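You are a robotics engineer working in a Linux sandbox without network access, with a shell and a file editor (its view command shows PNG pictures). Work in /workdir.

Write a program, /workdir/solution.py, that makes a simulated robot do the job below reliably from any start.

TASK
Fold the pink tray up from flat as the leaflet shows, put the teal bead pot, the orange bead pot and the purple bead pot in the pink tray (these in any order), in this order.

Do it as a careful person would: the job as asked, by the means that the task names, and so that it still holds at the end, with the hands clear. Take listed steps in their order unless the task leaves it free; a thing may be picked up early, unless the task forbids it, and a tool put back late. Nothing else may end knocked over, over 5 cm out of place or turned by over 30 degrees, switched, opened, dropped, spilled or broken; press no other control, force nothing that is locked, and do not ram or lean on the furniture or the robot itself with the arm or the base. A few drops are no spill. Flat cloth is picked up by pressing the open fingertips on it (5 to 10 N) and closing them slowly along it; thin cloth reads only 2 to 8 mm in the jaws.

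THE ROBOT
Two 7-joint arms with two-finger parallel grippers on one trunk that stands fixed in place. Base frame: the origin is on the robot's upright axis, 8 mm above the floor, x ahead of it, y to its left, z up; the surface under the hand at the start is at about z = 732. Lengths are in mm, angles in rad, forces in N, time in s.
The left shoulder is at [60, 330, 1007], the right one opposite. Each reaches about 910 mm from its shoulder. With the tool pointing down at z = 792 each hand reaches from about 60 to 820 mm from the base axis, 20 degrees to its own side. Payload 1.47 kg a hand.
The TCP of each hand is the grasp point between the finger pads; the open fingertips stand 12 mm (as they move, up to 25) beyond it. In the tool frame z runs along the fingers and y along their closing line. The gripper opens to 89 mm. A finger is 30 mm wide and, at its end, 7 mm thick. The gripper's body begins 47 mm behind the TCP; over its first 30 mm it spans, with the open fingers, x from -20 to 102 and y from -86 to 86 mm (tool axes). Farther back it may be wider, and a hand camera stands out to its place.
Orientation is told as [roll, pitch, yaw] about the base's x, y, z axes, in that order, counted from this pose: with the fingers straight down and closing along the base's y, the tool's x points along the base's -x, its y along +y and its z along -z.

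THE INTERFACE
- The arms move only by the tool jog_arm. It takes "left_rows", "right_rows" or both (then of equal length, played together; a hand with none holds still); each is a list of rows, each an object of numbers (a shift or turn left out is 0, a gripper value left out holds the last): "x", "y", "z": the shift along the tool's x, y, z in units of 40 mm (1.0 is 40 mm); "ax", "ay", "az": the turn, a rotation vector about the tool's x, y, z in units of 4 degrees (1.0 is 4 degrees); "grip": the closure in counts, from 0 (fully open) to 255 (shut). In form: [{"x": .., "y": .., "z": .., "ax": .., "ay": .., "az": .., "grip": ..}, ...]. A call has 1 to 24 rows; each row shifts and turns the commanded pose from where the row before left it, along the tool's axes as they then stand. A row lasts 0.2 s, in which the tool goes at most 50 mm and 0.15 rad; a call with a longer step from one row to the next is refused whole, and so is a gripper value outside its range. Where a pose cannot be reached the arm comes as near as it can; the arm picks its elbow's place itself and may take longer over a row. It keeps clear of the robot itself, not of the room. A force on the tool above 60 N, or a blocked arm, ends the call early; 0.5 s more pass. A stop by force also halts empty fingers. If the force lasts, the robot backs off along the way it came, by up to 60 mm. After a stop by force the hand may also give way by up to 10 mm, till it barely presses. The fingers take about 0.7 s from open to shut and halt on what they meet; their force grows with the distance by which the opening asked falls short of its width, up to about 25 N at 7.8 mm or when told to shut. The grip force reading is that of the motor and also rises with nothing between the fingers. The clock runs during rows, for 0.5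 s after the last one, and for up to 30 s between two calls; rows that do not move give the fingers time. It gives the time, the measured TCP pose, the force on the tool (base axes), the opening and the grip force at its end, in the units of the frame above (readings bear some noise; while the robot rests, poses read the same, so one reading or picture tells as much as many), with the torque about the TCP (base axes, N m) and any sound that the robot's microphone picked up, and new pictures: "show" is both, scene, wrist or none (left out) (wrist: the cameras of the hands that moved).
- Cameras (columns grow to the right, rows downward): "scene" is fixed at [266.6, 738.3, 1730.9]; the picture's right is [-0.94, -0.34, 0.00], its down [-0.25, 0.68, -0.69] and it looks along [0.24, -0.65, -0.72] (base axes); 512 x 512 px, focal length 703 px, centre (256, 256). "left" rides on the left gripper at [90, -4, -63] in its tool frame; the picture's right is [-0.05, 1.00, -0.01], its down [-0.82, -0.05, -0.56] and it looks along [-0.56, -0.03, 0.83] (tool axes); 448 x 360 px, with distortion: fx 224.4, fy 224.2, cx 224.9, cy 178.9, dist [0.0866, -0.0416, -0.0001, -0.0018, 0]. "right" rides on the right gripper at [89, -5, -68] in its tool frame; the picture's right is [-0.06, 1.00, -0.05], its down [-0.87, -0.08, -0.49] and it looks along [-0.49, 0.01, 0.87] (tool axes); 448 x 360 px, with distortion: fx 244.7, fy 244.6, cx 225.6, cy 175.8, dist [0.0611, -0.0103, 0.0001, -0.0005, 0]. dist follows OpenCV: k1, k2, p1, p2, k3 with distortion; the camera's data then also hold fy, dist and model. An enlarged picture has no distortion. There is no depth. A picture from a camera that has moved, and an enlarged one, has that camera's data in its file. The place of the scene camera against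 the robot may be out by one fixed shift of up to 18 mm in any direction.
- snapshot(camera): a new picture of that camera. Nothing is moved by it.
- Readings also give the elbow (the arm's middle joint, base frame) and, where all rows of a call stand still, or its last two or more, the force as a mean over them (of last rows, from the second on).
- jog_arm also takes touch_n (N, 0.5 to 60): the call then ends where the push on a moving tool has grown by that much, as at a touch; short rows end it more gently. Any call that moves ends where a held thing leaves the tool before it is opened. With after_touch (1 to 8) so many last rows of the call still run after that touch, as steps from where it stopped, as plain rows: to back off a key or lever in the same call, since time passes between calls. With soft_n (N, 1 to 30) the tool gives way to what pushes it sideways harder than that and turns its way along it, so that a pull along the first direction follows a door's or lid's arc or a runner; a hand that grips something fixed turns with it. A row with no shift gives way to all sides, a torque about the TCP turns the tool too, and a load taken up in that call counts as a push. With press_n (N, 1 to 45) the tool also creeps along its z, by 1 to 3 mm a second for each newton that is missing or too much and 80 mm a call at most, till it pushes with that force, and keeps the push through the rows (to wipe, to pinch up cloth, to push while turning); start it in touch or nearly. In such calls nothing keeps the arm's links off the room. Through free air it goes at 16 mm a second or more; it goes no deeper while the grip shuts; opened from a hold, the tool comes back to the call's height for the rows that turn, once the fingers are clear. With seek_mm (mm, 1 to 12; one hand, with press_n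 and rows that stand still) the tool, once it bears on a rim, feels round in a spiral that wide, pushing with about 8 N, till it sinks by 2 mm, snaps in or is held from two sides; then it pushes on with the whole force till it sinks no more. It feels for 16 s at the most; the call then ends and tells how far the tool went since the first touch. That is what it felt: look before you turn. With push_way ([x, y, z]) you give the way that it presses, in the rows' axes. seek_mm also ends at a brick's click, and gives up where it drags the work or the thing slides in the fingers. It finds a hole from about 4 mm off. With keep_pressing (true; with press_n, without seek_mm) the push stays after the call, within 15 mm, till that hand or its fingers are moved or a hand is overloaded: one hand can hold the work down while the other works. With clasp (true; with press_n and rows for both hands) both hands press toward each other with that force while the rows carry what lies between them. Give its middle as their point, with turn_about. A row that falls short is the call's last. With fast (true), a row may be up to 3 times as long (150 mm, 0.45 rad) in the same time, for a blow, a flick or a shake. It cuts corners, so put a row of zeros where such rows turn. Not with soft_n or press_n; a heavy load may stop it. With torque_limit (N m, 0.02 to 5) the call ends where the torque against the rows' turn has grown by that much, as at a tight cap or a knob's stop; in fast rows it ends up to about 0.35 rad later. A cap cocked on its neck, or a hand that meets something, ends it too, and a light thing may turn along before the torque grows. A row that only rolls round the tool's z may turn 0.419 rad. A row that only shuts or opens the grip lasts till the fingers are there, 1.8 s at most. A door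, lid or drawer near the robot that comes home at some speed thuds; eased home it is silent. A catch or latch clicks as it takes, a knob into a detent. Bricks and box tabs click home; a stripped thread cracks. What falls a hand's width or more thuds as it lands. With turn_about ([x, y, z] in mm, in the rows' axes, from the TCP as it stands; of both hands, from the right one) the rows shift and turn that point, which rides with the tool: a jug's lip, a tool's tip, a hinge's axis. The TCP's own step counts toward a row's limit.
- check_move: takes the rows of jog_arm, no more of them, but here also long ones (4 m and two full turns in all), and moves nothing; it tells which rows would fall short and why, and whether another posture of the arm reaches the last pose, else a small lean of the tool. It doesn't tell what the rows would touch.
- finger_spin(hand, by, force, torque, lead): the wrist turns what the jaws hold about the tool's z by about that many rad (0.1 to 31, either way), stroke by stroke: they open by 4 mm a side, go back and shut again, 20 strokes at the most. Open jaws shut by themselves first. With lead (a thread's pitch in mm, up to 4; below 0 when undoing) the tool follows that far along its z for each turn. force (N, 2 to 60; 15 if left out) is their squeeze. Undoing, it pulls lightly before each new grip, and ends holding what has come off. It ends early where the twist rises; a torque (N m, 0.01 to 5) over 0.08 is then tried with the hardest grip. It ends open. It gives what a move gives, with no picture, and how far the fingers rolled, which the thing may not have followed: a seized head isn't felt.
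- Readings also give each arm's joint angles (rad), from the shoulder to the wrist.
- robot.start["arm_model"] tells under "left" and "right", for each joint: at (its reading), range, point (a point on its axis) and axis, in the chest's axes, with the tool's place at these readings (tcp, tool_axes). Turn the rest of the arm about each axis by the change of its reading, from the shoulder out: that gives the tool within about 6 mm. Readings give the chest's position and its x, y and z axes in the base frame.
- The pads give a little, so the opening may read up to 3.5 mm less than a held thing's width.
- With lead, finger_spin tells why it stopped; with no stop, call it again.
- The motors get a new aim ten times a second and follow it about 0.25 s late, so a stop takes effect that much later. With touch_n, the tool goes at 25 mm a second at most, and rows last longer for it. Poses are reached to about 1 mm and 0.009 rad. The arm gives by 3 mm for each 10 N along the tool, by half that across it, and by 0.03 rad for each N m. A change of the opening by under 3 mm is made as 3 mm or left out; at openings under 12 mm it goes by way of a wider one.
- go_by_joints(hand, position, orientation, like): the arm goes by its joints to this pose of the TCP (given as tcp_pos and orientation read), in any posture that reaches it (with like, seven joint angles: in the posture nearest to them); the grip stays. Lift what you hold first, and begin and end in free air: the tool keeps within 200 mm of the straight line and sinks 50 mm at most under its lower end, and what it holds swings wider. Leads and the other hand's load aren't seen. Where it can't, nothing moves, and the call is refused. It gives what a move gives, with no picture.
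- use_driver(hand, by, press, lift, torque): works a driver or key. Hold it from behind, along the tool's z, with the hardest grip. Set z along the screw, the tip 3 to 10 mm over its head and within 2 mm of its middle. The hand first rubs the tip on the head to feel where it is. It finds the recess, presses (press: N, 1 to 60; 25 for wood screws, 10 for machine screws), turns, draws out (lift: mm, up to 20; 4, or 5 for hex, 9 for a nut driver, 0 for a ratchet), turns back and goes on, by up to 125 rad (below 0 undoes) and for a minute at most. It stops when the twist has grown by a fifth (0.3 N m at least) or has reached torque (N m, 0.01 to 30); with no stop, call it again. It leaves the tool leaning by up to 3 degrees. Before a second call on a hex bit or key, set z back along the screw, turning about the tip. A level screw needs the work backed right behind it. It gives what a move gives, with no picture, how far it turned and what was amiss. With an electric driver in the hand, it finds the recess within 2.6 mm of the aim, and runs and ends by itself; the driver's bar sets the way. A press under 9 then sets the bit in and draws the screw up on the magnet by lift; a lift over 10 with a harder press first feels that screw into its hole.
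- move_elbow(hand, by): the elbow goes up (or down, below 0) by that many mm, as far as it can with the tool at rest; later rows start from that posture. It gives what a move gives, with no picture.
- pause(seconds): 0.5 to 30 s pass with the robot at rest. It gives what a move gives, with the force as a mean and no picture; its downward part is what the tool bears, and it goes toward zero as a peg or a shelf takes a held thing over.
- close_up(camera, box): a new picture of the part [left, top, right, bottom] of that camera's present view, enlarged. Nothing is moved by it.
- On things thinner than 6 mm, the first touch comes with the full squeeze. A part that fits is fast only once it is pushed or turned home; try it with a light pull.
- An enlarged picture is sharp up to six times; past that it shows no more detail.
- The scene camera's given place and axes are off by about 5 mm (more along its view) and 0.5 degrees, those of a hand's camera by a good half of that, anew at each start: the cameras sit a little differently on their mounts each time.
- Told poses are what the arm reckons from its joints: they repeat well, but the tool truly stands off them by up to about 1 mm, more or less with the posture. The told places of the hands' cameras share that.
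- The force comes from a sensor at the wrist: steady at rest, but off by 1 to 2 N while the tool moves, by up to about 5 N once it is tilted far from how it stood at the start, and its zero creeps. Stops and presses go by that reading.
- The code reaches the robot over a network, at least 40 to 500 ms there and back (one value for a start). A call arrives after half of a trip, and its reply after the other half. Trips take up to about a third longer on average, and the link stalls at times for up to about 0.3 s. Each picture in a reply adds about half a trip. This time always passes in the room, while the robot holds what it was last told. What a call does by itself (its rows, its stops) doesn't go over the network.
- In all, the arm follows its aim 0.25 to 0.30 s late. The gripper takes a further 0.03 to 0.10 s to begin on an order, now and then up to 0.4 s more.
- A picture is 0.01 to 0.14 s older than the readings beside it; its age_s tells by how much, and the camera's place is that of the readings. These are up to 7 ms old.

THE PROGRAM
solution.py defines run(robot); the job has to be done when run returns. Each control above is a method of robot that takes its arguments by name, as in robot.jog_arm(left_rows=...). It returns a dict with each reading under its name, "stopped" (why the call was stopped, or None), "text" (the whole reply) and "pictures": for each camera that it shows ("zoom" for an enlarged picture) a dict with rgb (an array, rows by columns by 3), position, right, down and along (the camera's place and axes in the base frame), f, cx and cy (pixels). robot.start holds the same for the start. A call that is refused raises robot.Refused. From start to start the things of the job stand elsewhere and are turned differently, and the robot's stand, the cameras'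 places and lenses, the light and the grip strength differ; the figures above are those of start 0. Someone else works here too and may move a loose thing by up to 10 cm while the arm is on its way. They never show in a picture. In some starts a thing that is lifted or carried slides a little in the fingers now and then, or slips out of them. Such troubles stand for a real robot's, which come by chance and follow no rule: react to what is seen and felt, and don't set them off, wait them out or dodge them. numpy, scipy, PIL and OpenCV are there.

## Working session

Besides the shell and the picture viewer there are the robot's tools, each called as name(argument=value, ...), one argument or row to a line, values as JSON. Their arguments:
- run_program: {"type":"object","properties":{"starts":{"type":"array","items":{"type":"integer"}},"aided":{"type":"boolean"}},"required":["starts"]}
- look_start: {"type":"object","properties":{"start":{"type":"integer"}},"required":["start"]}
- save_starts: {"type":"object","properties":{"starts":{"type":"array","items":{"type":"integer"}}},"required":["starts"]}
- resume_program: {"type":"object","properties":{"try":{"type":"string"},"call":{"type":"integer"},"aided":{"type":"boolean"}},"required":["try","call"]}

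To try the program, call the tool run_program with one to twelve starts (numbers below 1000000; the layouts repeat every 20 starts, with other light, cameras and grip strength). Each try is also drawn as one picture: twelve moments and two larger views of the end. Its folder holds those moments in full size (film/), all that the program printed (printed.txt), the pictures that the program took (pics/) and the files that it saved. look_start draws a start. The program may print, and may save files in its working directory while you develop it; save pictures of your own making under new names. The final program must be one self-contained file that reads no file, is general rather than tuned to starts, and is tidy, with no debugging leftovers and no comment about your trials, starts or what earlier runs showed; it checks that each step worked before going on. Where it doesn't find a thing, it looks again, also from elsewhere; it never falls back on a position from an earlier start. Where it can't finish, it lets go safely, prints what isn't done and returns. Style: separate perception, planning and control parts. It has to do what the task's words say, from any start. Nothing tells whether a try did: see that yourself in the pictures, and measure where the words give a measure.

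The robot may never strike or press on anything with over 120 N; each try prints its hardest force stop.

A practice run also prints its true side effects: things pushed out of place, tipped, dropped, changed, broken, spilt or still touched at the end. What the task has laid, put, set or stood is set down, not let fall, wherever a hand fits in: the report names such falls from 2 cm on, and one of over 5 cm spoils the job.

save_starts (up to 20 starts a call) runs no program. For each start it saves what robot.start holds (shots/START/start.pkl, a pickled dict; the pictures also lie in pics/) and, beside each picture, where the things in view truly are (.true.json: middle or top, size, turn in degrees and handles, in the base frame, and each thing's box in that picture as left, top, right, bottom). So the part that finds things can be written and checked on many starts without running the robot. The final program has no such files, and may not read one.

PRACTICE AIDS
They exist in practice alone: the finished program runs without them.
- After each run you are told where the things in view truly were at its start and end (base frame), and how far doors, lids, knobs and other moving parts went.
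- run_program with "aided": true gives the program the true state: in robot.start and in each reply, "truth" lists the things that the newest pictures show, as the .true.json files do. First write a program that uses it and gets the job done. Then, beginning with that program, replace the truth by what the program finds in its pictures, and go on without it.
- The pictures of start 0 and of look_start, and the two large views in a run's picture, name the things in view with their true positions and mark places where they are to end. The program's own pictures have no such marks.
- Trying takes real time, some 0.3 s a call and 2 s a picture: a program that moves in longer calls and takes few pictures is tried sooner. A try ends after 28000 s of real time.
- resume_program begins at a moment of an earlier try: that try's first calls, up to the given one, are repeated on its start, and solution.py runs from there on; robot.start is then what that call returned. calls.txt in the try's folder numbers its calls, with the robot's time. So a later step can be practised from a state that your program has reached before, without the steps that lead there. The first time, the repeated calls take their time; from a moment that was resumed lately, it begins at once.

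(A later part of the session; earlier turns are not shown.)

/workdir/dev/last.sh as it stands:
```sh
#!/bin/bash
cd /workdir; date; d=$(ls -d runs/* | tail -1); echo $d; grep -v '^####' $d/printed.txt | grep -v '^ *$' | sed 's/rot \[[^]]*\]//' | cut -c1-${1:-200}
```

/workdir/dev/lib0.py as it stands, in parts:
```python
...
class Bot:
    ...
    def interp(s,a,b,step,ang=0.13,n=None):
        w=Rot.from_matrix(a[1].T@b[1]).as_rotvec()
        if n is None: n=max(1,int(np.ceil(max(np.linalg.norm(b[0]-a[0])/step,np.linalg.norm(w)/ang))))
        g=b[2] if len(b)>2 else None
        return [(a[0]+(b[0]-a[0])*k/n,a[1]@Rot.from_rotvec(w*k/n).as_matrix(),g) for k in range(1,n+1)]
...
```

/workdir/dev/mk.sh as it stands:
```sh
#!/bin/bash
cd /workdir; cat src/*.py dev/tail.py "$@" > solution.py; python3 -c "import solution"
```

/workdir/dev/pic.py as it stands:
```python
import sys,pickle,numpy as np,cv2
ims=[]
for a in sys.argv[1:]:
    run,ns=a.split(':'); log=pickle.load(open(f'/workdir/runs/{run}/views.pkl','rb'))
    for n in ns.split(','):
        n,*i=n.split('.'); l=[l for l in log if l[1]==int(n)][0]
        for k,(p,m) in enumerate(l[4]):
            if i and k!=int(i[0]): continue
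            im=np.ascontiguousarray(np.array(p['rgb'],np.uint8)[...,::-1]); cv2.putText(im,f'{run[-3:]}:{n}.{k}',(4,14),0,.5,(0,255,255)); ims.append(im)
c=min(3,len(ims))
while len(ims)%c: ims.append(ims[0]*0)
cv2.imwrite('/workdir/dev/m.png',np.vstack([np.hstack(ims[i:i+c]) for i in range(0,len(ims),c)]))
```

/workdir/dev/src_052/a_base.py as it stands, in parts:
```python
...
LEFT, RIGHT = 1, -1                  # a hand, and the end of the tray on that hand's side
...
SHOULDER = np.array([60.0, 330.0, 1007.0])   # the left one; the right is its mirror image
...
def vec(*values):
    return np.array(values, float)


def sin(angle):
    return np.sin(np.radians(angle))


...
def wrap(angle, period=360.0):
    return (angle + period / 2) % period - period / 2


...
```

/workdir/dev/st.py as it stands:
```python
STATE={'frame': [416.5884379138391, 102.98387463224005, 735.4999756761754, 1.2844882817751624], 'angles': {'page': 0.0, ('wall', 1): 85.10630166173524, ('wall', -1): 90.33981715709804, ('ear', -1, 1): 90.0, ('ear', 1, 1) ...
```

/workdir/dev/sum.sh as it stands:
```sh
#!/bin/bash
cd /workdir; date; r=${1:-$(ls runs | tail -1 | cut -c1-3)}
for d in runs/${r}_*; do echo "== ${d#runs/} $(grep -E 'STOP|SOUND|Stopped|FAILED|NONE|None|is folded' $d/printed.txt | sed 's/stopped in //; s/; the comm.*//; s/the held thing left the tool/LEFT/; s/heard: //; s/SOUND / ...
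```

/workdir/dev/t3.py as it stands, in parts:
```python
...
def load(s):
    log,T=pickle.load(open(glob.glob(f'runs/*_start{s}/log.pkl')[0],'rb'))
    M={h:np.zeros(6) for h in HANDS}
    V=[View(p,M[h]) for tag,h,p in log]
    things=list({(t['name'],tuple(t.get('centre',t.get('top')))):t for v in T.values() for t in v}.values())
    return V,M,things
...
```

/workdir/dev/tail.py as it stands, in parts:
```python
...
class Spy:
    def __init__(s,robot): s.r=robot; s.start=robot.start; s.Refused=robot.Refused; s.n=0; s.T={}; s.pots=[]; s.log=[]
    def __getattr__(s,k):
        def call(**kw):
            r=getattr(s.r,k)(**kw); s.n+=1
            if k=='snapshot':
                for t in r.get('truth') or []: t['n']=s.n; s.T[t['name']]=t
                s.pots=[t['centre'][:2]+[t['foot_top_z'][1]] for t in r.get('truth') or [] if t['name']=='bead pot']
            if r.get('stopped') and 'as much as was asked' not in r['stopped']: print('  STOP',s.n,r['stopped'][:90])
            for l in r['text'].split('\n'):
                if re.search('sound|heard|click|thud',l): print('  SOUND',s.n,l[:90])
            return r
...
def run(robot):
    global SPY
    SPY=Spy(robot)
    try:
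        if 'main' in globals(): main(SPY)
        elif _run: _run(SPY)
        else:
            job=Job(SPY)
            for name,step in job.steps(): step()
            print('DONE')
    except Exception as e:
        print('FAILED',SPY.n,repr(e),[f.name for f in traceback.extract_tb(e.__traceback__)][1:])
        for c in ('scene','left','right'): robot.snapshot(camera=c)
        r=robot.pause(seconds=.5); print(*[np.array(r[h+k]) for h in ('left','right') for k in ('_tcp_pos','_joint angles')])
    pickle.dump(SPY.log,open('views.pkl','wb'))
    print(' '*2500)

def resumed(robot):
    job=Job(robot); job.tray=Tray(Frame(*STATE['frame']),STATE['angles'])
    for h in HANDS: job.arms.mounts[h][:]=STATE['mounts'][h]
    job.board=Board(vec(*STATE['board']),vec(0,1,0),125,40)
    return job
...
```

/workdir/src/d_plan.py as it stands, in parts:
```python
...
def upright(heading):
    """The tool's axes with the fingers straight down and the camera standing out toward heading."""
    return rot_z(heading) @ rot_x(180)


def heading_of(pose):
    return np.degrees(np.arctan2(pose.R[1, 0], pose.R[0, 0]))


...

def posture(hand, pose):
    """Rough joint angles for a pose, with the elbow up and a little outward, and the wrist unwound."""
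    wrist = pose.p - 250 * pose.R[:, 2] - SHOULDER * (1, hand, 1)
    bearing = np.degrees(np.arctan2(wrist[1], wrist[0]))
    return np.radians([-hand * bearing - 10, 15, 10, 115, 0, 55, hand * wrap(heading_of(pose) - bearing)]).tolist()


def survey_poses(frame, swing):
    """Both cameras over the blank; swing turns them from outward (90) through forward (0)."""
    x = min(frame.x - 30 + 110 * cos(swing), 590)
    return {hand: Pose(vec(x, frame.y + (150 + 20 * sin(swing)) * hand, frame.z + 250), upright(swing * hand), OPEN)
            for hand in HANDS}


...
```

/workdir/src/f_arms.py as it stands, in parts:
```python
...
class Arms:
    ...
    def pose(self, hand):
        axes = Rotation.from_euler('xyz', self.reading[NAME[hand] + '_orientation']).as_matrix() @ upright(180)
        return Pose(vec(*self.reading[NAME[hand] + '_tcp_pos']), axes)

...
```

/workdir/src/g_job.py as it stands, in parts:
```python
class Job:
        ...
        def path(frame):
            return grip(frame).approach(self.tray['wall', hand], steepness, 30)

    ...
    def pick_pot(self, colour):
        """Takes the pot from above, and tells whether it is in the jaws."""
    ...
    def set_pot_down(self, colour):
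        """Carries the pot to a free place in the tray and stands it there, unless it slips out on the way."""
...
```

View /workdir/dev/m.png

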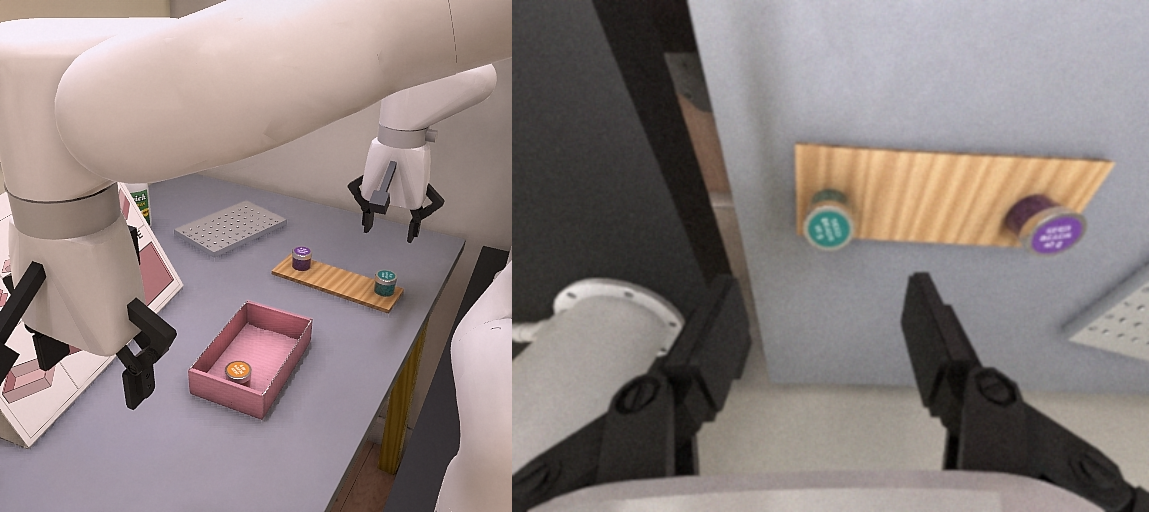

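```bash
cd /workdir; cat > dev/k3.py <<'E'
import json,numpy as np
np.set_printoptions(precision=0,suppress=True)
def ray(f,u,v,z):
    c=json.load(open(f)); d=np.array(c['along'])+(u-c['cx'])/c['f']*np.array(c['right'])+(v-c['cy'])/c['f']*np.array(c['down']); p=np.array(c['position']); return p+d*(z-p[2])/d[2]
S='/workdir/runs/067_start138/pics/400_scene.json'
for u,v in ((465,240),(300,205),(160,176),(365,511)): print(ray(S,u,v,736))
R='/workdir/runs/067_start138/pics/402_right.json'
for u,v in ((770,383),(950,390)): print(ray(R,(u-512)*448/637,v*360/512,736))
E
python3 dev/k3.py; python3 - <<'E'
import cv2,numpy as np,glob
ims=[cv2.resize(cv2.imread(glob.glob(f'/workdir/shots/{i}/pics/*scene.png')[0]),(256,256)) for i in range(20)]
for i,m in enumerate(ims): cv2.putText(m,str(i),(4,250),0,.7,(0,0,255),2)
cv2.imwrite('/workdir/dev/m.png',np.vstack([np.hstack(ims[i:i+5]) for i in range(0,20,5)]))
E
```

```text
[ 217. -462.  736.]
[ 606. -451.  736.]
[1014. -436.  736.]
[194. 273. 736.]
[ 196. -497.  736.]
[ 493. -517.  736.]
```

View /workdir/dev/m.png

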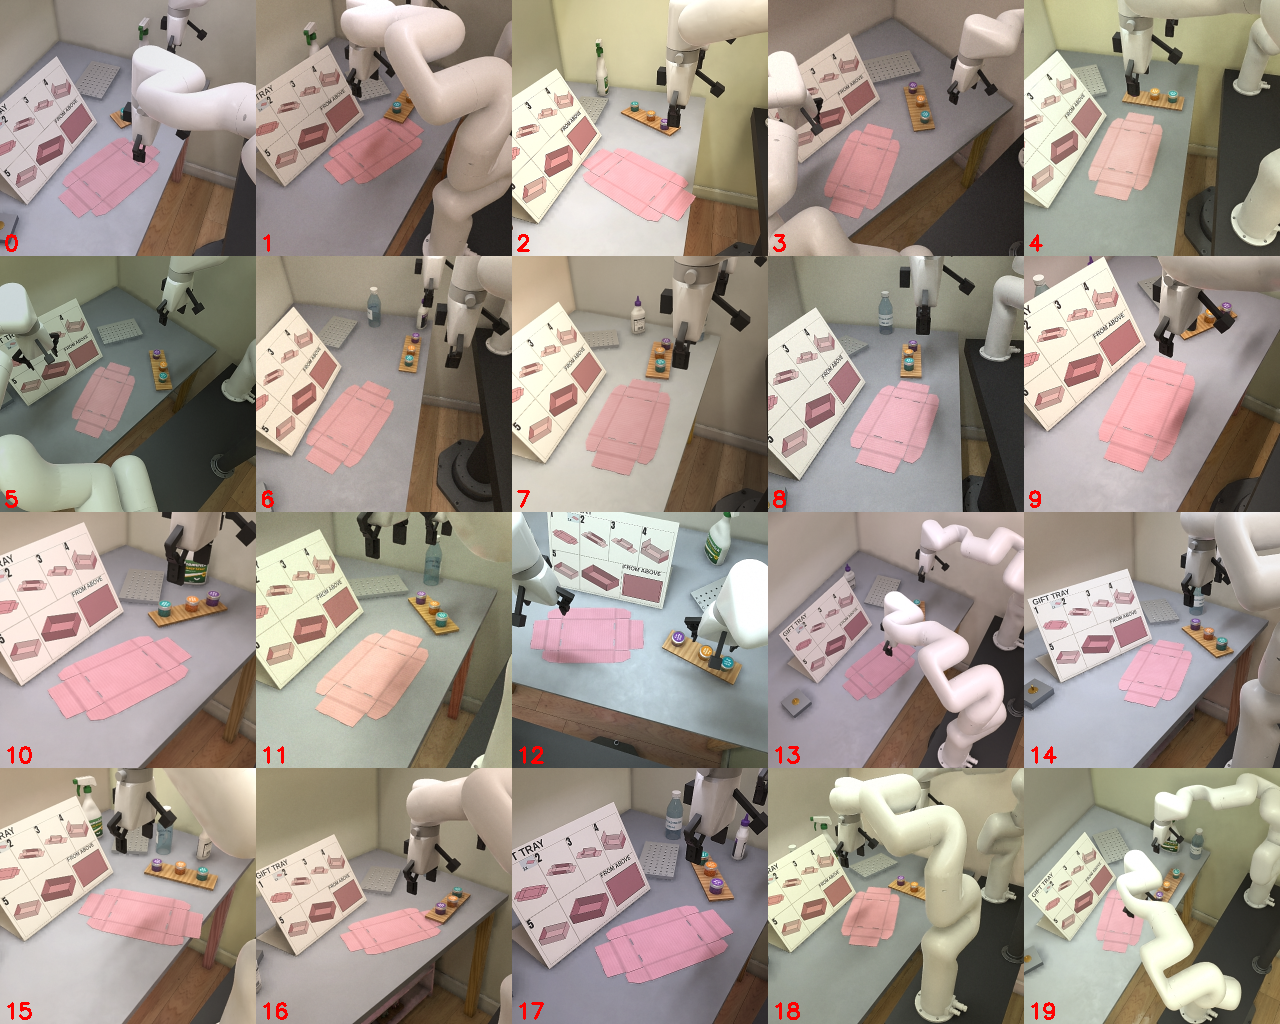

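```bash
cd /workdir; python3 - <<'E'
import sys; sys.path.insert(0,'/workdir/dev')
s=open('/workdir/src/d_plan.py').read()
a=s.index('def posture('); b=s.index('def survey_poses')
s=s[:a]+'''def posture(hand, pose):
    """Rough joint angles for a pose, with the elbow up and the wrist unwound.

    With the hand near its shoulder the elbow leans straight back, not out toward the room's walls.
    """
    wrist = pose.p - 250 * pose.R[:, 2] - SHOULDER * (1, hand, 1)
    bearing = np.degrees(np.arctan2(wrist[1], wrist[0]))
    stretched, folded = vec(-hand * bearing - 10, 15, 10, 115), vec(-5, -25, 5 - hand * bearing, 150)
    arm = stretched + np.interp(np.hypot(*wrist[:2]), (350, 400), (1, 0)) * (folded - stretched)
    return np.radians([*arm, 0, 55, hand * wrap(heading_of(pose) - bearing)]).tolist()


'''+s[b:]
open('/workdir/src/d_plan.py','w').write(s)
t=open('/workdir/dev/tail.py').read()
if 'leant' not in t:
    t=t.replace("'sound|heard|click|thud'","'sound|heard|click|thud|leant|out of reach|struck|knock'")
    t=t.replace("            return r\n        return call","""            if 'right_joint angles' in r:
                q=r['right_joint angles']; s.ey=min(getattr(s,'ey',(0,0)),(round(min(r['right_elbow'][1],-330+293*np.sin(q[1])*np.sin(q[0]))),s.n))
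            return r
        return call""")
    t=t.replace("    pickle.dump(SPY.log","    print('ELBOW',getattr(SPY,'ey',0))\n    pickle.dump(SPY.log").replace("s.n=0; s.T={}","s.n=0; s.ey=(0,0); s.T={}")
    open('/workdir/dev/tail.py','w').write(t)
E
sed -i 's/|is folded/|is folded|ELBOW/' dev/sum.sh
cat > dev/x10.py <<'E'
def main(robot):
    job=resumed(robot); a=job.arms; nt=a._note
    def note(r):
        nt(r)
        if not r.get('pictures'): print(a.pose(RIGHT).p,np.degrees(a.reading['right_joint angles']),a.reading['right_elbow'])
    a._note=note
    job.lids['teal']=vec(297,-184,781); job.packed['orange']=vec(0,54,36)
    job.pick_pot('teal'); job.set_pot_down('teal')
E
dev/mk.sh dev/st.py dev/x10.py
```

```text
(no output)
```

resume_program(
  try="066_start138",
  call=343,
  aided=true,
)

```text
start 138: the program ran to its end; ended at 584 s after 19 calls; force stops 0; side effects: none; picture: runs/068_start138/film.png
truly, at the start (base frame, mm): pink tray middle [473.0, 53.0, 737.0], turned 112.0 degrees; bead pot middle [297.0, -184.0, 764.0], turned -74.0 degrees; pink tray inside top [469.0, 51.0, 738.0], turned 112.0 degrees; bead pot middle [390.0, -173.0, 764.0], turned 0.0 degrees; bead pot middle [468.0, -189.0, 764.0], turned 10.0 degrees; pink tray right outer wall middle [427.0, 163.0, 737.0], turned to 0.0 degrees (shut 90.0, open 0.0); pink tray right wall top middle [418.0, 186.0, 737.0], turned to -0.0 degrees (shut 90.0, open 0.0); pot board middle [390.0, -179.0, 741.0], turned -93.0 degrees; pink tray right front ear middle [501.0, 193.0, 737.0], turned to -0.0 degrees (shut 90.0, open 0.0); pink tray right back ear middle [353.0, 132.0, 737.0], turned to -0.0 degrees (shut 90.0, open 0.0); pink tray front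 wall middle [548.0, 84.0, 737.0], turned to -0.0 degrees (shut 90.0, open 0.0); pink tray back wall middle [397.0, 22.0, 737.0], turned to -0.0 degrees (shut 90.0, open 0.0); pink tray right inner wall middle [408.0, 209.0, 737.0], turned to -0.0 degrees (shut 90.0, open 0.0); gift tray leaflet middle [703.0, 184.0, 868.0], turned -89.0 degrees; pink tray left outer wall middle [518.0, -57.0, 737.0], turned to 0.0 degrees (shut 90.0, open 0.0); pink tray left back ear middle [444.0, -88.0, 737.0], turned to 0.0 degrees (shut 90.0, open 0.0)
truly, at the end (base frame, mm): pink tray middle [420.0, 111.0, 737.0], turned 89.0 degrees; bead pot middle [354.0, -4.0, 753.0], turned -40.0 degrees; pink tray inside top [416.0, 111.0, 738.0], turned 89.0 degrees; bead pot middle [418.0, 159.0, 755.0], turned -29.0 degrees; bead pot middle [468.0, -191.0, 764.0], turned 9.0 degrees; pink tray back wall middle [361.0, 112.0, 760.0], turned to 89.1 degrees (shut 90.0, open 0.0); pink tray front wall middle [479.0, 110.0, 760.0], turned to 89.1 degrees (shut 90.0, open 0.0); pink tray right wall top middle [421.0, 205.0, 783.0], turned to 88.6 degrees (shut 90.0, open 0.0); pink tray left wall top middle [419.0, 17.0, 783.0], turned to 89.3 degrees (shut 90.0, open 0.0); pink tray right inner wall middle [421.0, 202.0, 760.0], turned to 90.5 degrees (shut 90.0, open 0.0); pink tray left inner wall middle [419.0, 20.0, 760.0], turned to 91.2 degrees (shut 90.0, open 0.0); pink tray right outer wall middle [421.0, 207.0, 760.0], turned to 89.4 degrees (shut 90.0, open 0.0); pink tray left outer wall middle [419.0, 15.0, 760.0], turned to 89.4 degrees (shut 90.0, open 0.0); pink tray left back ear middle [385.0, 18.0, 758.0], turned to 89.5 degrees (shut 90.0, open 0.0); pink tray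 left front ear middle [452.0, 17.0, 758.0], turned to 89.5 degrees (shut 90.0, open 0.0); gift tray leaflet middle [719.0, 188.0, 868.0], turned -85.0 degrees
truly, parts that move: pink tray right outer wall turns from 90 (shut) to 0 (open) degrees: 0 at the start, 0 to 89.4 on the way, 89.4 at the end; pink tray right wall top turns from 90 (shut) to 0 (open) degrees: -0 at the start, -0 to 88.6 on the way, 88.6 at the end; pink tray right front ear turns from 90 (shut) to 0 (open) degrees: -0 at the start, -0 to -0 on the way, -0 at the end; pink tray right back ear turns from 90 (shut) to 0 (open) degrees: -0 at the start, -0 to -0 on the way, -0 at the end; pink tray front wall turns from 90 (shut) to 0 (open) degrees: -0 at the start, -0 to 89.1 on the way, 89.1 at the end; pink tray back wall turns from 90 (shut) to 0 (open) degrees: -0 at the start, -0 to 89.1 on the way, 89.1 at the end; pink tray right inner wall turns from 90 (shut) to 0 (open) degrees: -0 at the start, -0 to 90.5 on the way, 90.5 at the end; pink tray left outer wall turns from 90 (shut) to 0 (open) degrees: 0 at the start, 0 to 89.4 on the way, 89.4 at the end
```

```bash
cd /workdir; dev/last.sh 150
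```

```text
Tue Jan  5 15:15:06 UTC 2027
runs/068_start138
0 pick_pot teal
[416.5 156.8 885.5] [ 49.5  29.8   5.3  90.2  -3.   59.9 -36.8] [180.1, -182.0, 1235.1]
[296.8 -64.4 916.6] [ 10.6 -22.8  35.9 143.9  15.9  55.8 -54.9] [-19.2, -312.9, 1293.9]
[296.8 -64.3 916.6] [ 10.6 -22.7  36.  143.9  15.8  55.9 -54.4] [-18.1, -313.1, 1294.0]
[296.8 -64.3 916.5] [ 10.6 -22.7  36.  143.9  15.8  55.9 -54.4] [-18.1, -313.1, 1294.0]
[ 297.  -184.4  895.7] [ 10.1 -36.5  21.5 159.4  15.2  56.1 -70.6] [-76.3, -335.2, 1271.9]
[ 296.9 -184.2  896.9] [ 10.2 -36.6  21.4 159.2  15.1  56.3 -71. ] [-76.9, -335.1, 1270.8]
   8 lid teal [ 297.1 -184.7  782.1] [0.1 0.3 0.1]
[ 297.1 -184.4  825.6] [ 10.2 -25.   24.6 165.3  16.1  39.  -70.2] [-23.0, -323.1, 1292.9]
   10 lid teal [ 297.  -184.1  782.1] [-0.   0.9  0.1]
[ 297.  -183.9  782.2] [  8.6 -14.3  26.8 167.2  14.4  26.5 -68.5] [30.0, -310.8, 1301.8]
[ 296.9 -183.9  782.3] [  8.6 -14.4  26.8 167.2  14.4  26.5 -68.5] [29.2, -311.1, 1301.9]
   12 grip -1 39.6 
12 set_pot_down teal
  STOP 13 stopped in row 13 (right hand): the held thing left the tool; the commanded pose is now th
[387.1  32.8 836.4] [ 12.5  17.   36.6 122.7 -14.3  44.2 -33. ] [176.2, -272.0, 1275.0]
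[416.8 102.7 835.2] [ 21.6  30.2  33.1 104.2 -20.8  51.7 -26.7] [222.0, -234.9, 1237.8]
   16 see [418.2 112.7  -1.4] 0.89  | err[-1.8  1.7 -0.4] efR90 enR90 iL90 iR91 oL89 oR89 tL89 tR89 wf89 wn89
[418.  112.6 835.6] [ 23.1  31.5  32.4 102.1 -21.   52.5 -24.2] [224.0, -229.0, 1233.9]
   19 see [418.  112.8  -1.4] 0.89  | err[-2.   1.8 -0.4] efR90 enR90 iL90 iR91 oL89 oR89 tL89 tR89 wf89 wn89
ELBOW (-361, 6)
```

```bash
cd /workdir; python3 dev/pic.py 068_start138:19; grep -A8 "STOP 346" runs/066_start152/printed.txt | cut -c1-80
```

```text
  STOP 346 stopped in row 7 (right hand): the held thing left the tool; the comm
   349 see [464.1 114.9   3. ] 0.84  | err[1.1 0.9 0. ] efR90 enL90 enR90 iL90 i
   359 lid teal [ 484.2 -261.   793.1] [1.2 0.  0.1]
359 pick_pot teal
   367 lid teal [ 484.4 -260.5  793.9] [1.4 0.5 0.9]
   369 lid teal [ 484.1 -260.2  793.9] [1.1 0.8 0.9]
   371 grip -1 44.0 
371 set_pot_down teal
   374 see [464.  114.8   3. ] 0.77  | err[ 1.   0.8 -0. ] efR90 enL90 enR90 iL9
```

View /workdir/dev/m.png

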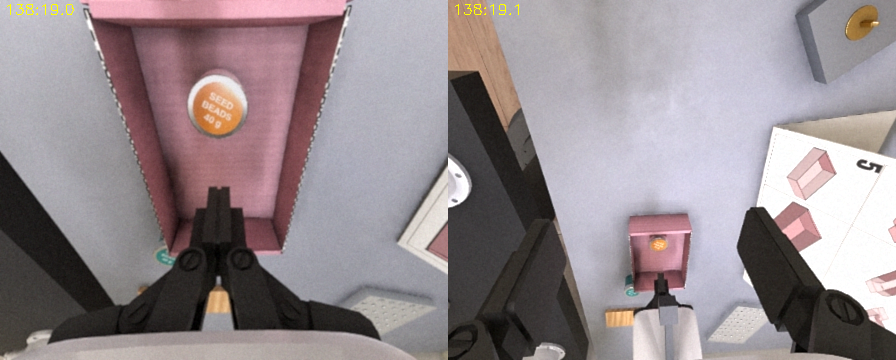

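```bash
cd /workdir && wc -l src/*.py && cat src/g_job.py
```

```text
  103 src/a_base.py
  256 src/b_see.py
  124 src/c_see.py
  264 src/d_plan.py
  121 src/e_plan.py
  131 src/f_arms.py
  487 src/g_job.py
 1486 total

class Job:
    """The steps of the job, each of which checks that it worked."""
    TABLE_GUESS = 735.0              # only starts the search; the table's height is then felt
    HOLD_ANGLE = 86.0

    def __init__(self, robot):
        self.arms = Arms(robot)
        self.tray = self.table = self.board = self.views = None
        self.holds = {}              # the grip of each hand that holds a long wall
        self.lids = {}               # where the pots that are still to be packed were last seen
        self.packed = {}             # where the others stand, in the tray's frame
        self.carrying = False

    # ---- looking ----

    def travel(self, goals):
        self.arms.travel(goals, self.tray.frame.z + 150)

    def observe(self, hands, creases=()):
        """Updates the tray from what these hands see; if need be they look again from higher up."""
        for height in (None, 200, 280):
            if height:
                self.travel({hand: lookout(self.tray.frame, hand, height) for hand in hands})
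            self.views = [self.arms.view(hand) for hand in hands]
            tray = track_tray(self.tray, self.views, creases)
            if tray:
                self.tray = tray
                return
        raise Failure('the tray is not to be seen')

    def look(self, hands, creases=()):
        self.travel({hand: lookout(self.tray.frame, hand) for hand in hands})
        self.observe(hands, creases)

    def approach(self, poses_for):
        """Brings the hands to their poses at the tray, following it if it is moved meanwhile."""
        for _ in range(4):
            frame = self.tray.frame
            goals = poses_for(frame)
            self.travel(goals)
            self.observe(list(goals))
            if frame.gap(self.tray.frame) < 8:
                self.travel(poses_for(self.tray.frame))
                return self.tray.frame
        raise Failure('the tray does not stay in one place')

    def expect(self, angles):
        self.tray = self.tray.changed(angles)

    def feel_level(self, hand, pose, depth, force=3.0):
        """Lowers the hand from the pose onto what is under it, and tells how far down that was."""
        self.arms.move({hand: [pose]}, step=15)
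        if not self.arms.lower(hand, depth, force):
            raise Failure(f'the {NAME[hand]} hand felt nothing under it')
        return pose.p[2] - self.arms.pose(hand).p[2]

    def find_work(self):
        """Finds the blank and feels the table's height through it."""
        self.arms.go_home()
        for shift in ((0, 0, 0), (100, 60, -40), (-80, -60, 0)):
            self.arms.move({hand: [HOME[hand]._replace(p=HOME[hand].p + shift)] for hand in HANDS})
            self.tray = find_blank([self.arms.view(hand) for hand in HANDS], self.TABLE_GUESS)
            if self.tray:
                break
        else:
            raise Failure('the flat tray is not to be seen')
        frame = self.approach(lambda frame: {LEFT: base_pose(frame, 130)})
        drop = self.feel_level(LEFT, base_pose(frame, 25), 56)
        self.tray = self.tray.changed(frame=frame._replace(z=frame.z + 25 - drop - CARD))
        self.survey()

    def survey(self):
        """Calibrates the cameras on the blank, and maps the table round it."""
        for _ in range(3):
            views = []
            for swing in (90, 35, -20):
                self.travel(survey_poses(self.tray.frame, swing))
                views += [self.arms.view(hand) for hand in HANDS]
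            first, last = (track_tray(self.tray, pair) for pair in (views[:2], views[-2:]))
            self.tray = last or self.tray
            if first and last and first.frame.gap(last.frame) < 12:
                break
        else:
            raise Failure('the flat tray could not be measured')
        self.tray = fit_tray(self.tray, views, mounts=list(self.arms.mounts.values()))
        self.table = TableMap(self.tray, views)
        self.board = find_board(self.table, views, self.tray.frame.z)

    # ---- making room ----

    def slide_blank(self, plan):
        """Slides the blank by two opposite notches; plan gives their diagonal and the way from a frame."""
        def hover(frame):
            diagonal = plan(frame)[0]
            return {hand: notch_pose(frame, hand, diagonal, 70, 5) for hand in HANDS}

        start = self.approach(hover)
        diagonal, frames = plan(start)
        level = {hand: 6 - self.feel_level(hand, notch_pose(start, hand, diagonal, 6, 5), 14) - 1 for hand in HANDS}
        way = [start] + [Frame(*values) for leg in zip([start] + frames, frames) for values in np.linspace(*leg, 9)[1:]]
        self.arms.move({hand: [notch_pose(frame, hand, diagonal, level[hand]) for frame in way] for hand in HANDS}, step=8)
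        self.arms.move({hand: [notch_pose(way[-1], hand, diagonal, level[hand] + lift, 5) for lift in (0, 8, 60)]
                        for hand in HANDS})
        self.tray = self.tray.changed(frame=way[-1])
        self.look(HANDS)

    def sight_board(self):
        views = self.views_round(self.board.middle, wide=True)
        self.board = find_board(self.table, views, self.tray.frame.z) or self.board

    def free_blank(self):
        """Draws the blank out from under the board, and pushes the board back if it came along."""
        def plan(frame):
            clear = pull_from_under(self.board, frame) or frame
            return plan_slide(self.table, frame, clear)[0], [clear]

        home = board_end(self.board, self.tray.frame)
        self.slide_blank(plan)
        for _ in range(3):
            self.travel({LEFT: watch_pose(self.tray.frame)})
            self.sight_board()
            end = board_end(self.board, self.tray.frame)
            if home.from_base(end.origin)[0] > -8:
                return
            self.travel({LEFT: base_pose(self.tray.frame, 60), RIGHT: board_pusher(end, 12, 70)})
            self.feel_level(LEFT, base_pose(self.tray.frame, 8), 16)
            self.arms.press(LEFT, 12)
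            self.arms.move({RIGHT: [board_pusher(end, 12, 5)]}, step=15)
            self.arms.move({RIGHT: [board_pusher(home, 0, 5), board_pusher(home, 6, 5)]}, step=5)
            self.arms.ease_off(LEFT)
            self.look(HANDS)
        raise Failure('the board could not be pushed back to its place')

    def place_blank(self):
        """Brings the blank to where there is room to fold it."""
        goal = choose_workplace(self.table, self.tray.frame)
        for _ in range(6):
            if pull_from_under(self.board, self.tray.frame):
                self.free_blank()
            elif self.tray.frame.gap(goal) > 14:
                self.slide_blank(lambda frame: plan_slide(self.table, frame, goal))
            else:
                return
        raise Failure('the flat tray could not be slid to a free place')

    # ---- long walls ----

    def turn_page(self):
        """Creases the far wall a little, which leaves the near wall in the air."""
        start = self.tray.frame
        peel = Peel(self.approach(lambda frame: {LEFT: Peel(frame).pin(50), RIGHT: Peel(frame).first(50, -8)}))
        if start.gap(peel.frame) > 14:
            return
        self.feel_level(LEFT, peel.pin(9), 16)
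        self.arms.press(LEFT, 4)
        level = 6 - self.feel_level(RIGHT, peel.first(6, -8), 14)
        peel = Peel(peel.frame._replace(z=peel.frame.z + level))
        self.arms.move({RIGHT: peel.butt()}, step=2)
        self.arms.move({RIGHT: peel.walk()}, step=2)
        self.arms.press(LEFT, 15)
        self.arms.move({RIGHT: peel.turn()}, step=12)
        self.tray = self.tray.changed({'page': 30, ('wall', FAR): 0}, self.tray.frame.shifted(Peel.SHOVE, 0))
        self.travel({RIGHT: lookout(self.tray.frame, RIGHT, 200)})
        self.observe([RIGHT], ['page'])

    def grip_wall(self, hand, grip, path):
        """Follows the path onto the hand's wall and shuts on it; tells whether card is in the jaws."""
        self.travel({hand: path[0]})
        self.arms.move({hand: path[1:]}, step=12)
        if 0.8 < self.arms.grip(hand, 0) < 5:
            self.holds[hand] = grip
            return True
        self.arms.grip(hand, path[0].width)
        self.arms.move({hand: path[::-1]})
        return False

    def let_go(self, hand):
        if self.holds.pop(hand, None):
            self.arms.grip(hand, 34)
            self.arms.reach({hand: [backed(self.arms.aim[hand], 60)]}, step=20)
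            self.expect({('wall', hand): 72})
            self.travel({hand: lookout(self.tray.frame, hand)})

    def still_holds(self, hand):
        if self.arms.width(hand) < 0.8:
            self.let_go(hand)
        return hand in self.holds

    def crease_wall(self, hand, start, top):
        grip = self.holds[hand]
        self.arms.move({hand: grip.swing(start, top)})
        self.arms.move({hand: grip.swing(top, self.HOLD_ANGLE)})
        self.expect({('wall', hand): self.HOLD_ANGLE})

    def take_wall(self, hand, tilt):
        """Takes the tray by this hand's wall; then the other hand lets go. Gives the wall's angle."""
        def grip(frame):
            return WallGrip(frame, hand, tilt, 90 * hand)

        def path(frame):
            return grip(frame).approach(self.tray['wall', hand], steepness, 30)

        steepness = 60 if hand == LEFT else 80
        for _ in range(3):
            self.look([hand], LONG_CREASES)
            frame = self.tray.frame if self.holds else self.approach(lambda frame: {hand: path(frame)[0]})
            if self.grip_wall(hand, grip(frame), path(frame)):
                self.expect({('wall', hand): max(self.tray['wall', hand], steepness)})
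                self.let_go(-hand)
                return self.tray['wall', hand]
        raise Failure(f'the {NAME[hand]} hand could not grip a long wall')

    def start_long_creases(self):
        """Bends both long walls up a little, and tells whether the right hand then holds the near one."""
        self.place_blank()
        self.turn_page()
        page, grip = self.tray['page'], WallGrip(self.tray.frame, RIGHT, 0, 90)
        gripped = page > 18 and self.grip_wall(RIGHT, grip, grip.approach(page, 50, 44, page))
        self.arms.ease_off(LEFT)
        self.travel({LEFT: lookout(self.tray.frame, LEFT)})
        self.expect({'page': 0, ('wall', FAR): page})
        if gripped:
            self.arms.move({RIGHT: [grip.at(90 - 40 * share, page=page * share) for share in (0.66, 0.33, 0)]}, step=10)
            self.tray = self.tray.changed(frame=draw_back(self.table, self.tray.frame))
            grip.frame = self.tray.frame
            self.arms.move({RIGHT: [grip.at(90)]}, step=8)
            self.crease_wall(RIGHT, 90, 105)
        return self.still_holds(RIGHT)

    def fold_long_walls(self):
        if not any(self.start_long_creases() for _ in range(5)):
            raise Failure('the edge of the flat tray could not be lifted')
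        slack = [LEFT, RIGHT]
        for top in (136, 141, 144):
            for hand in slack:
                self.crease_wall(hand, self.take_wall(hand, 22), top)
            self.let_go(slack[-1])
            self.look(HANDS, LONG_CREASES)
            slack = [hand for hand in (LEFT, RIGHT) if self.tray['wall', hand] < 62]
            if not slack:
                return
        raise Failure('a long wall does not stay up')

    # ---- ears and ends ----

    def hold(self, hand):
        if not self.still_holds(hand):
            angle = self.take_wall(hand, 6)
            self.arms.move({hand: self.holds[hand].swing(angle, self.HOLD_ANGLE)})
            self.expect({('wall', hand): self.HOLD_ANGLE})

    def fold_ears(self, end):
        ears = [('ear', wall, end) for wall in WALLS]
        for _ in range(4):
            self.hold(-end)
            self.look([end], [('wall', end), *ears])
            open_ears = [ear for ear in ears if self.tray[ear] < 40]
            if not open_ears:
                return
            for ear in open_ears:
                path = ear_path(self.tray, *ear[1:], 158)
                self.arms.move({end: [raised(path[0], 50)]})
                self.arms.move({end: path + path[:-9:-1] + [raised(path[-8], 50)]}, step=15)
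                self.expect({ear: 83})
        raise Failure(f'an ear at the {NAME[end]} end does not stay folded')

    def raise_end(self, end):
        for _ in range(4):
            self.hold(-end)
            self.look([end], [('outer', end)])
            if self.tray['outer', end] > 28:
                return
            fold, grip = EndFold(self.tray.frame, end), self.holds[-end]
            self.travel({end: fold.reach_under()[0]})
            tipping = [grip.tipped(self.HOLD_ANGLE, pitch) for pitch in fold.PITCHES]
            self.arms.move({-end: tipping})
            self.arms.move({end: fold.reach_under()[1:]}, step=8)
            self.arms.move({-end: tipping[::-1], end: fold.prop()}, step=4)
            self.arms.move({end: fold.stand_up()}, step=8)
            self.expect({('outer', end): 42})
        raise Failure(f'the {NAME[end]} end could not be raised')

    def square_walls(self):
        """The left hand draws the far wall up by its ear, and then holds the tray down by both left ears.

        The walls stay a little short of upright, or the ends would not pass between them.
        """
        for _ in range(3):
            self.hold(RIGHT)
            self.look([LEFT], LONG_CREASES)
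            frame, angles = self.tray.frame, np.linspace(self.tray['wall', FAR], self.HOLD_ANGLE, 6)
            self.travel({LEFT: ear_clamp(frame, angles[0], 45)})
            level = 8 - self.feel_level(LEFT, ear_clamp(frame, angles[0], 8), 16, 2)
            self.arms.move({LEFT: [ear_clamp(frame, angle, level - 1.5) for angle in angles]}, step=2)
            self.arms.move({LEFT: [ear_clamp(frame, angles[-1], level - 3.5)]}, step=1)
            self.let_go(RIGHT)
            self.expect(dict.fromkeys(LONG_CREASES, self.HOLD_ANGLE))
            self.observe([RIGHT], LONG_CREASES)
            if min(self.tray[crease] for crease in LONG_CREASES) > 78:
                return
            self.arms.ease_off(LEFT)
        raise Failure('the long walls could not be held square')

    def roll_end(self, end, sprung):
        """Rolls the end over its ears and squeezes its tabs to their slots; gives how far it then stands out."""
        if not sprung:
            self.expect({('outer', end): 35, ('roll', end): 0})
            self.look([end], [('outer', end)])
        fold = EndFold(self.tray.frame, end)
        path = fold.gather() if sprung else fold.push_upright(self.tray['outer', end])
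        self.travel({end: path[0]})
        self.arms.move({end: path[1:]}, step=9)
        self.arms.move({end: fold.roll()[2:] if sprung else fold.bend_rim() + fold.roll()}, step=4)
        self.arms.move({end: [fold.astride(5.7, 12, 0)]}, step=2)
        for _ in range(3):
            self.arms.grip(end, 18)
            self.arms.move({end: [fold.astride(7, 5, 18)]}, step=3)
            self.arms.move({end: [fold.astride(inset, 5, 0) for inset in (6, 4.5, 3, 3)]})
            if self.arms.grip(end, 0) < 7.5:
                break
        self.arms.move({end: [fold.astride(3, 0, 0)]}, step=2)      # so the opening pads drag the tabs down
        self.arms.grip(end, 18)
        self.arms.grip(end, OPEN)
        self.expect({('outer', end): 90, ('roll', end): 90, **{('ear', wall, end): 90 for wall in WALLS}})
        self.arms.move({end: [fold.astride(RIM, 75, width) for width in (OPEN, 0, 0, 0)]}, step=20)
        return find_overhang(self.arms.view(end), self.tray.frame, end)

    def press_tabs_home(self, end):
        """Presses on the top of the end, ever harder, and tells whether both tabs clicked."""
        self.feel_level(end, EndFold(self.tray.frame, end).astride(RIM, 56, 0), 14)
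        for force in (6, 9, 12, 15, 19, 24, 30, 37, 45):
            self.arms.press(end, force)
            if self.arms.clicks >= 2:
                break
        self.arms.ease_off(end)
        return self.arms.clicks >= 2

    def close_end(self, end):
        overhang, self.arms.clicks = FLAP, 0
        for _ in range(4):
            overhang = self.roll_end(end, sprung=overhang < 55)
            if overhang < 10 and self.press_tabs_home(end):
                return
        raise Failure(f'the tabs of the {NAME[end]} end do not click home')

    def close_ends(self):
        self.square_walls()
        self.close_end(RIGHT)
        fold = EndFold(self.tray.frame, RIGHT)
        self.arms.move({RIGHT: [fold.astride(RIM / 2, height, 30) for height in (85, 15)]}, step=10)
        if self.arms.grip(RIGHT, 0) < 4:
            raise Failure('the right hand could not grip the locked end')
        self.arms.ease_off(LEFT)
        self.close_end(LEFT)
        self.arms.grip(RIGHT, 45)
        self.check_ends()

    def check_ends(self):
        self.look(HANDS, [('outer', end) for end in HANDS])
        if min(self.tray['outer', end] for end in HANDS) < 80:
            raise Failure('an end sprang open again')

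    # ---- pots ----

    def views_round(self, spot, wide):
        views = []
        for pose in pot_lookouts(vec(*spot[:2], self.tray.frame.z + BOARD + POT_HEIGHT), wide):
            self.travel({RIGHT: pose})
            views.append(self.arms.view(RIGHT))
        return views

    def sight_pots(self, colours, near, reach, views=None):
        """Notes the lids of those pots that are within reach of near."""
        table_z, views = self.tray.frame.z, views or self.views_round(near, wide=reach > 150)
        for colour in colours:
            lid = find_lid(colour, views, near, reach, (table_z + 30, table_z + 54))
            if lid is None:
                self.lids.pop(colour, None)
            else:
                self.lids[colour] = lid

    def search_pots(self):
        """Looks over the table till it is known where each pot is."""
        for near in pot_search_places(self.board, self.tray.frame):
            missing = [colour for colour in COLOURS if colour not in {**self.lids, **self.packed}]
            if missing:
                self.sight_pots(missing, near, 260)

    def standing_pots(self):
        return [*self.lids.values(), *map(self.tray.frame.to_base, self.packed.values())]

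    def pick_pot(self, colour):
        """Takes the pot from above, and tells whether it is in the jaws."""
        self.sight_pots([colour], self.lids[colour], 130)
        for _ in range(3):
            if colour not in self.lids:
                return False
            lid = self.lids.pop(colour)
            heading = pot_heading(lid, self.standing_pots(), self.tray.frame)
            self.arms.move({RIGHT: [pot_pose(lid, heading, height, 68) for height in (45, 20)]})
            seen = find_lid(colour, [self.arms.view(RIGHT)], lid, 130, (lid[2], lid[2]))
            if seen is not None and np.linalg.norm(seen - lid) < 5:
                break
            self.sight_pots([colour], lid, 130)
        else:
            return False
        blocked = self.arms.lower(RIGHT, 44, 6)
        return not blocked and self.arms.grip(RIGHT, 0) > POT_RADIUS

    def set_pot_down(self, colour):
        """Carries the pot to a free place in the tray and stands it there, unless it slips out on the way."""
        for _ in range(4):
            frame, start = self.tray.frame, self.arms.aim[RIGHT]._replace(width=None)
            lid = free_place(frame, self.standing_pots())
            above = pot_pose(lid, 90 + frame.yaw, 40)
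            self.arms.move({RIGHT: [raised(start, above.p[2] - start.p[2]), above]}, step=25)
            seen = track_tray(self.tray, [self.arms.view(hand) for hand in HANDS])
            if not seen or frame.gap(seen.frame) < 12:
                break
            self.tray = seen
        if self.arms.width(RIGHT) > POT_RADIUS:
            self.arms.lower(RIGHT, 70)
        if self.arms.width(RIGHT) > POT_RADIUS:
            self.arms.grip(RIGHT, self.arms.width(RIGHT) + 16)
            self.packed[colour] = frame.from_base(lid)

    def check_pots(self):
        """Looks into the tray; a pot that is not seen standing in it counts as unpacked again."""
        self.check_ends()
        self.sight_pots(COLOURS, self.tray.frame.origin, 150, self.views)
        inside = [colour for colour, lid in self.lids.items() if in_tray(self.tray.frame, lid)]
        self.packed = {colour: self.tray.frame.from_base(self.lids.pop(colour)) for colour in inside}

    def pack_pots(self):
        for _ in range(9):
            self.travel({LEFT: watch_pose(self.tray.frame)})
            self.search_pots()
            if not self.lids:
                break
            colour = max(self.lids, key=lambda colour: self.lids[colour][1])
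            if self.pick_pot(colour):
                self.carrying = True
                self.set_pot_down(colour)
                self.carrying = False
            self.arms.reach({RIGHT: [raised(self.arms.aim[RIGHT], 70)]}, step=20)
            if len(self.packed) == len(COLOURS):
                self.check_pots()
            if len(self.packed) == len(COLOURS):
                return
        missing = [f'the {colour} pot' for colour in COLOURS if colour not in self.packed]
        raise Failure('not standing in the tray: ' + ', '.join(missing))

    # ---- the whole job ----

    def steps(self):
        return [('find the flat tray', self.find_work),
                ('fold up the long walls', self.fold_long_walls),
                ('fold in the left ears', lambda: self.fold_ears(LEFT)),
                ('fold in the right ears', lambda: self.fold_ears(RIGHT)),
                ('raise the right end', lambda: self.raise_end(RIGHT)),
                ('raise the left end', lambda: self.raise_end(LEFT)),
                ('roll the ends over and lock them', self.close_ends),
                ('put the pots in', self.pack_pots)]

    def withdraw(self):
        """Lets go of whatever is held, low over the table, and lifts both hands away."""
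        self.arms.aim = {hand: self.arms.pose(hand) for hand in HANDS}
        if self.carrying:
            self.arms.lower(RIGHT, 80)
        for hand in HANDS:
            self.arms.grip(hand, min(self.arms.width(hand) + 25, OPEN))
        self.arms.reach({hand: [backed(self.arms.aim[hand], 50)] for hand in HANDS})


def run(robot):
    job = Job(robot)
    steps = job.steps()
    try:
        while steps:
            steps[0][1]()
            steps.pop(0)
        print('The tray is folded and the three pots are in it.')
    except (Failure, robot.Refused) as problem:
        print(f'Stopped: {problem}. Not done: ' + '; '.join(name for name, _ in steps) + '.')
        with suppress(Failure, robot.Refused):
            job.withdraw()
```

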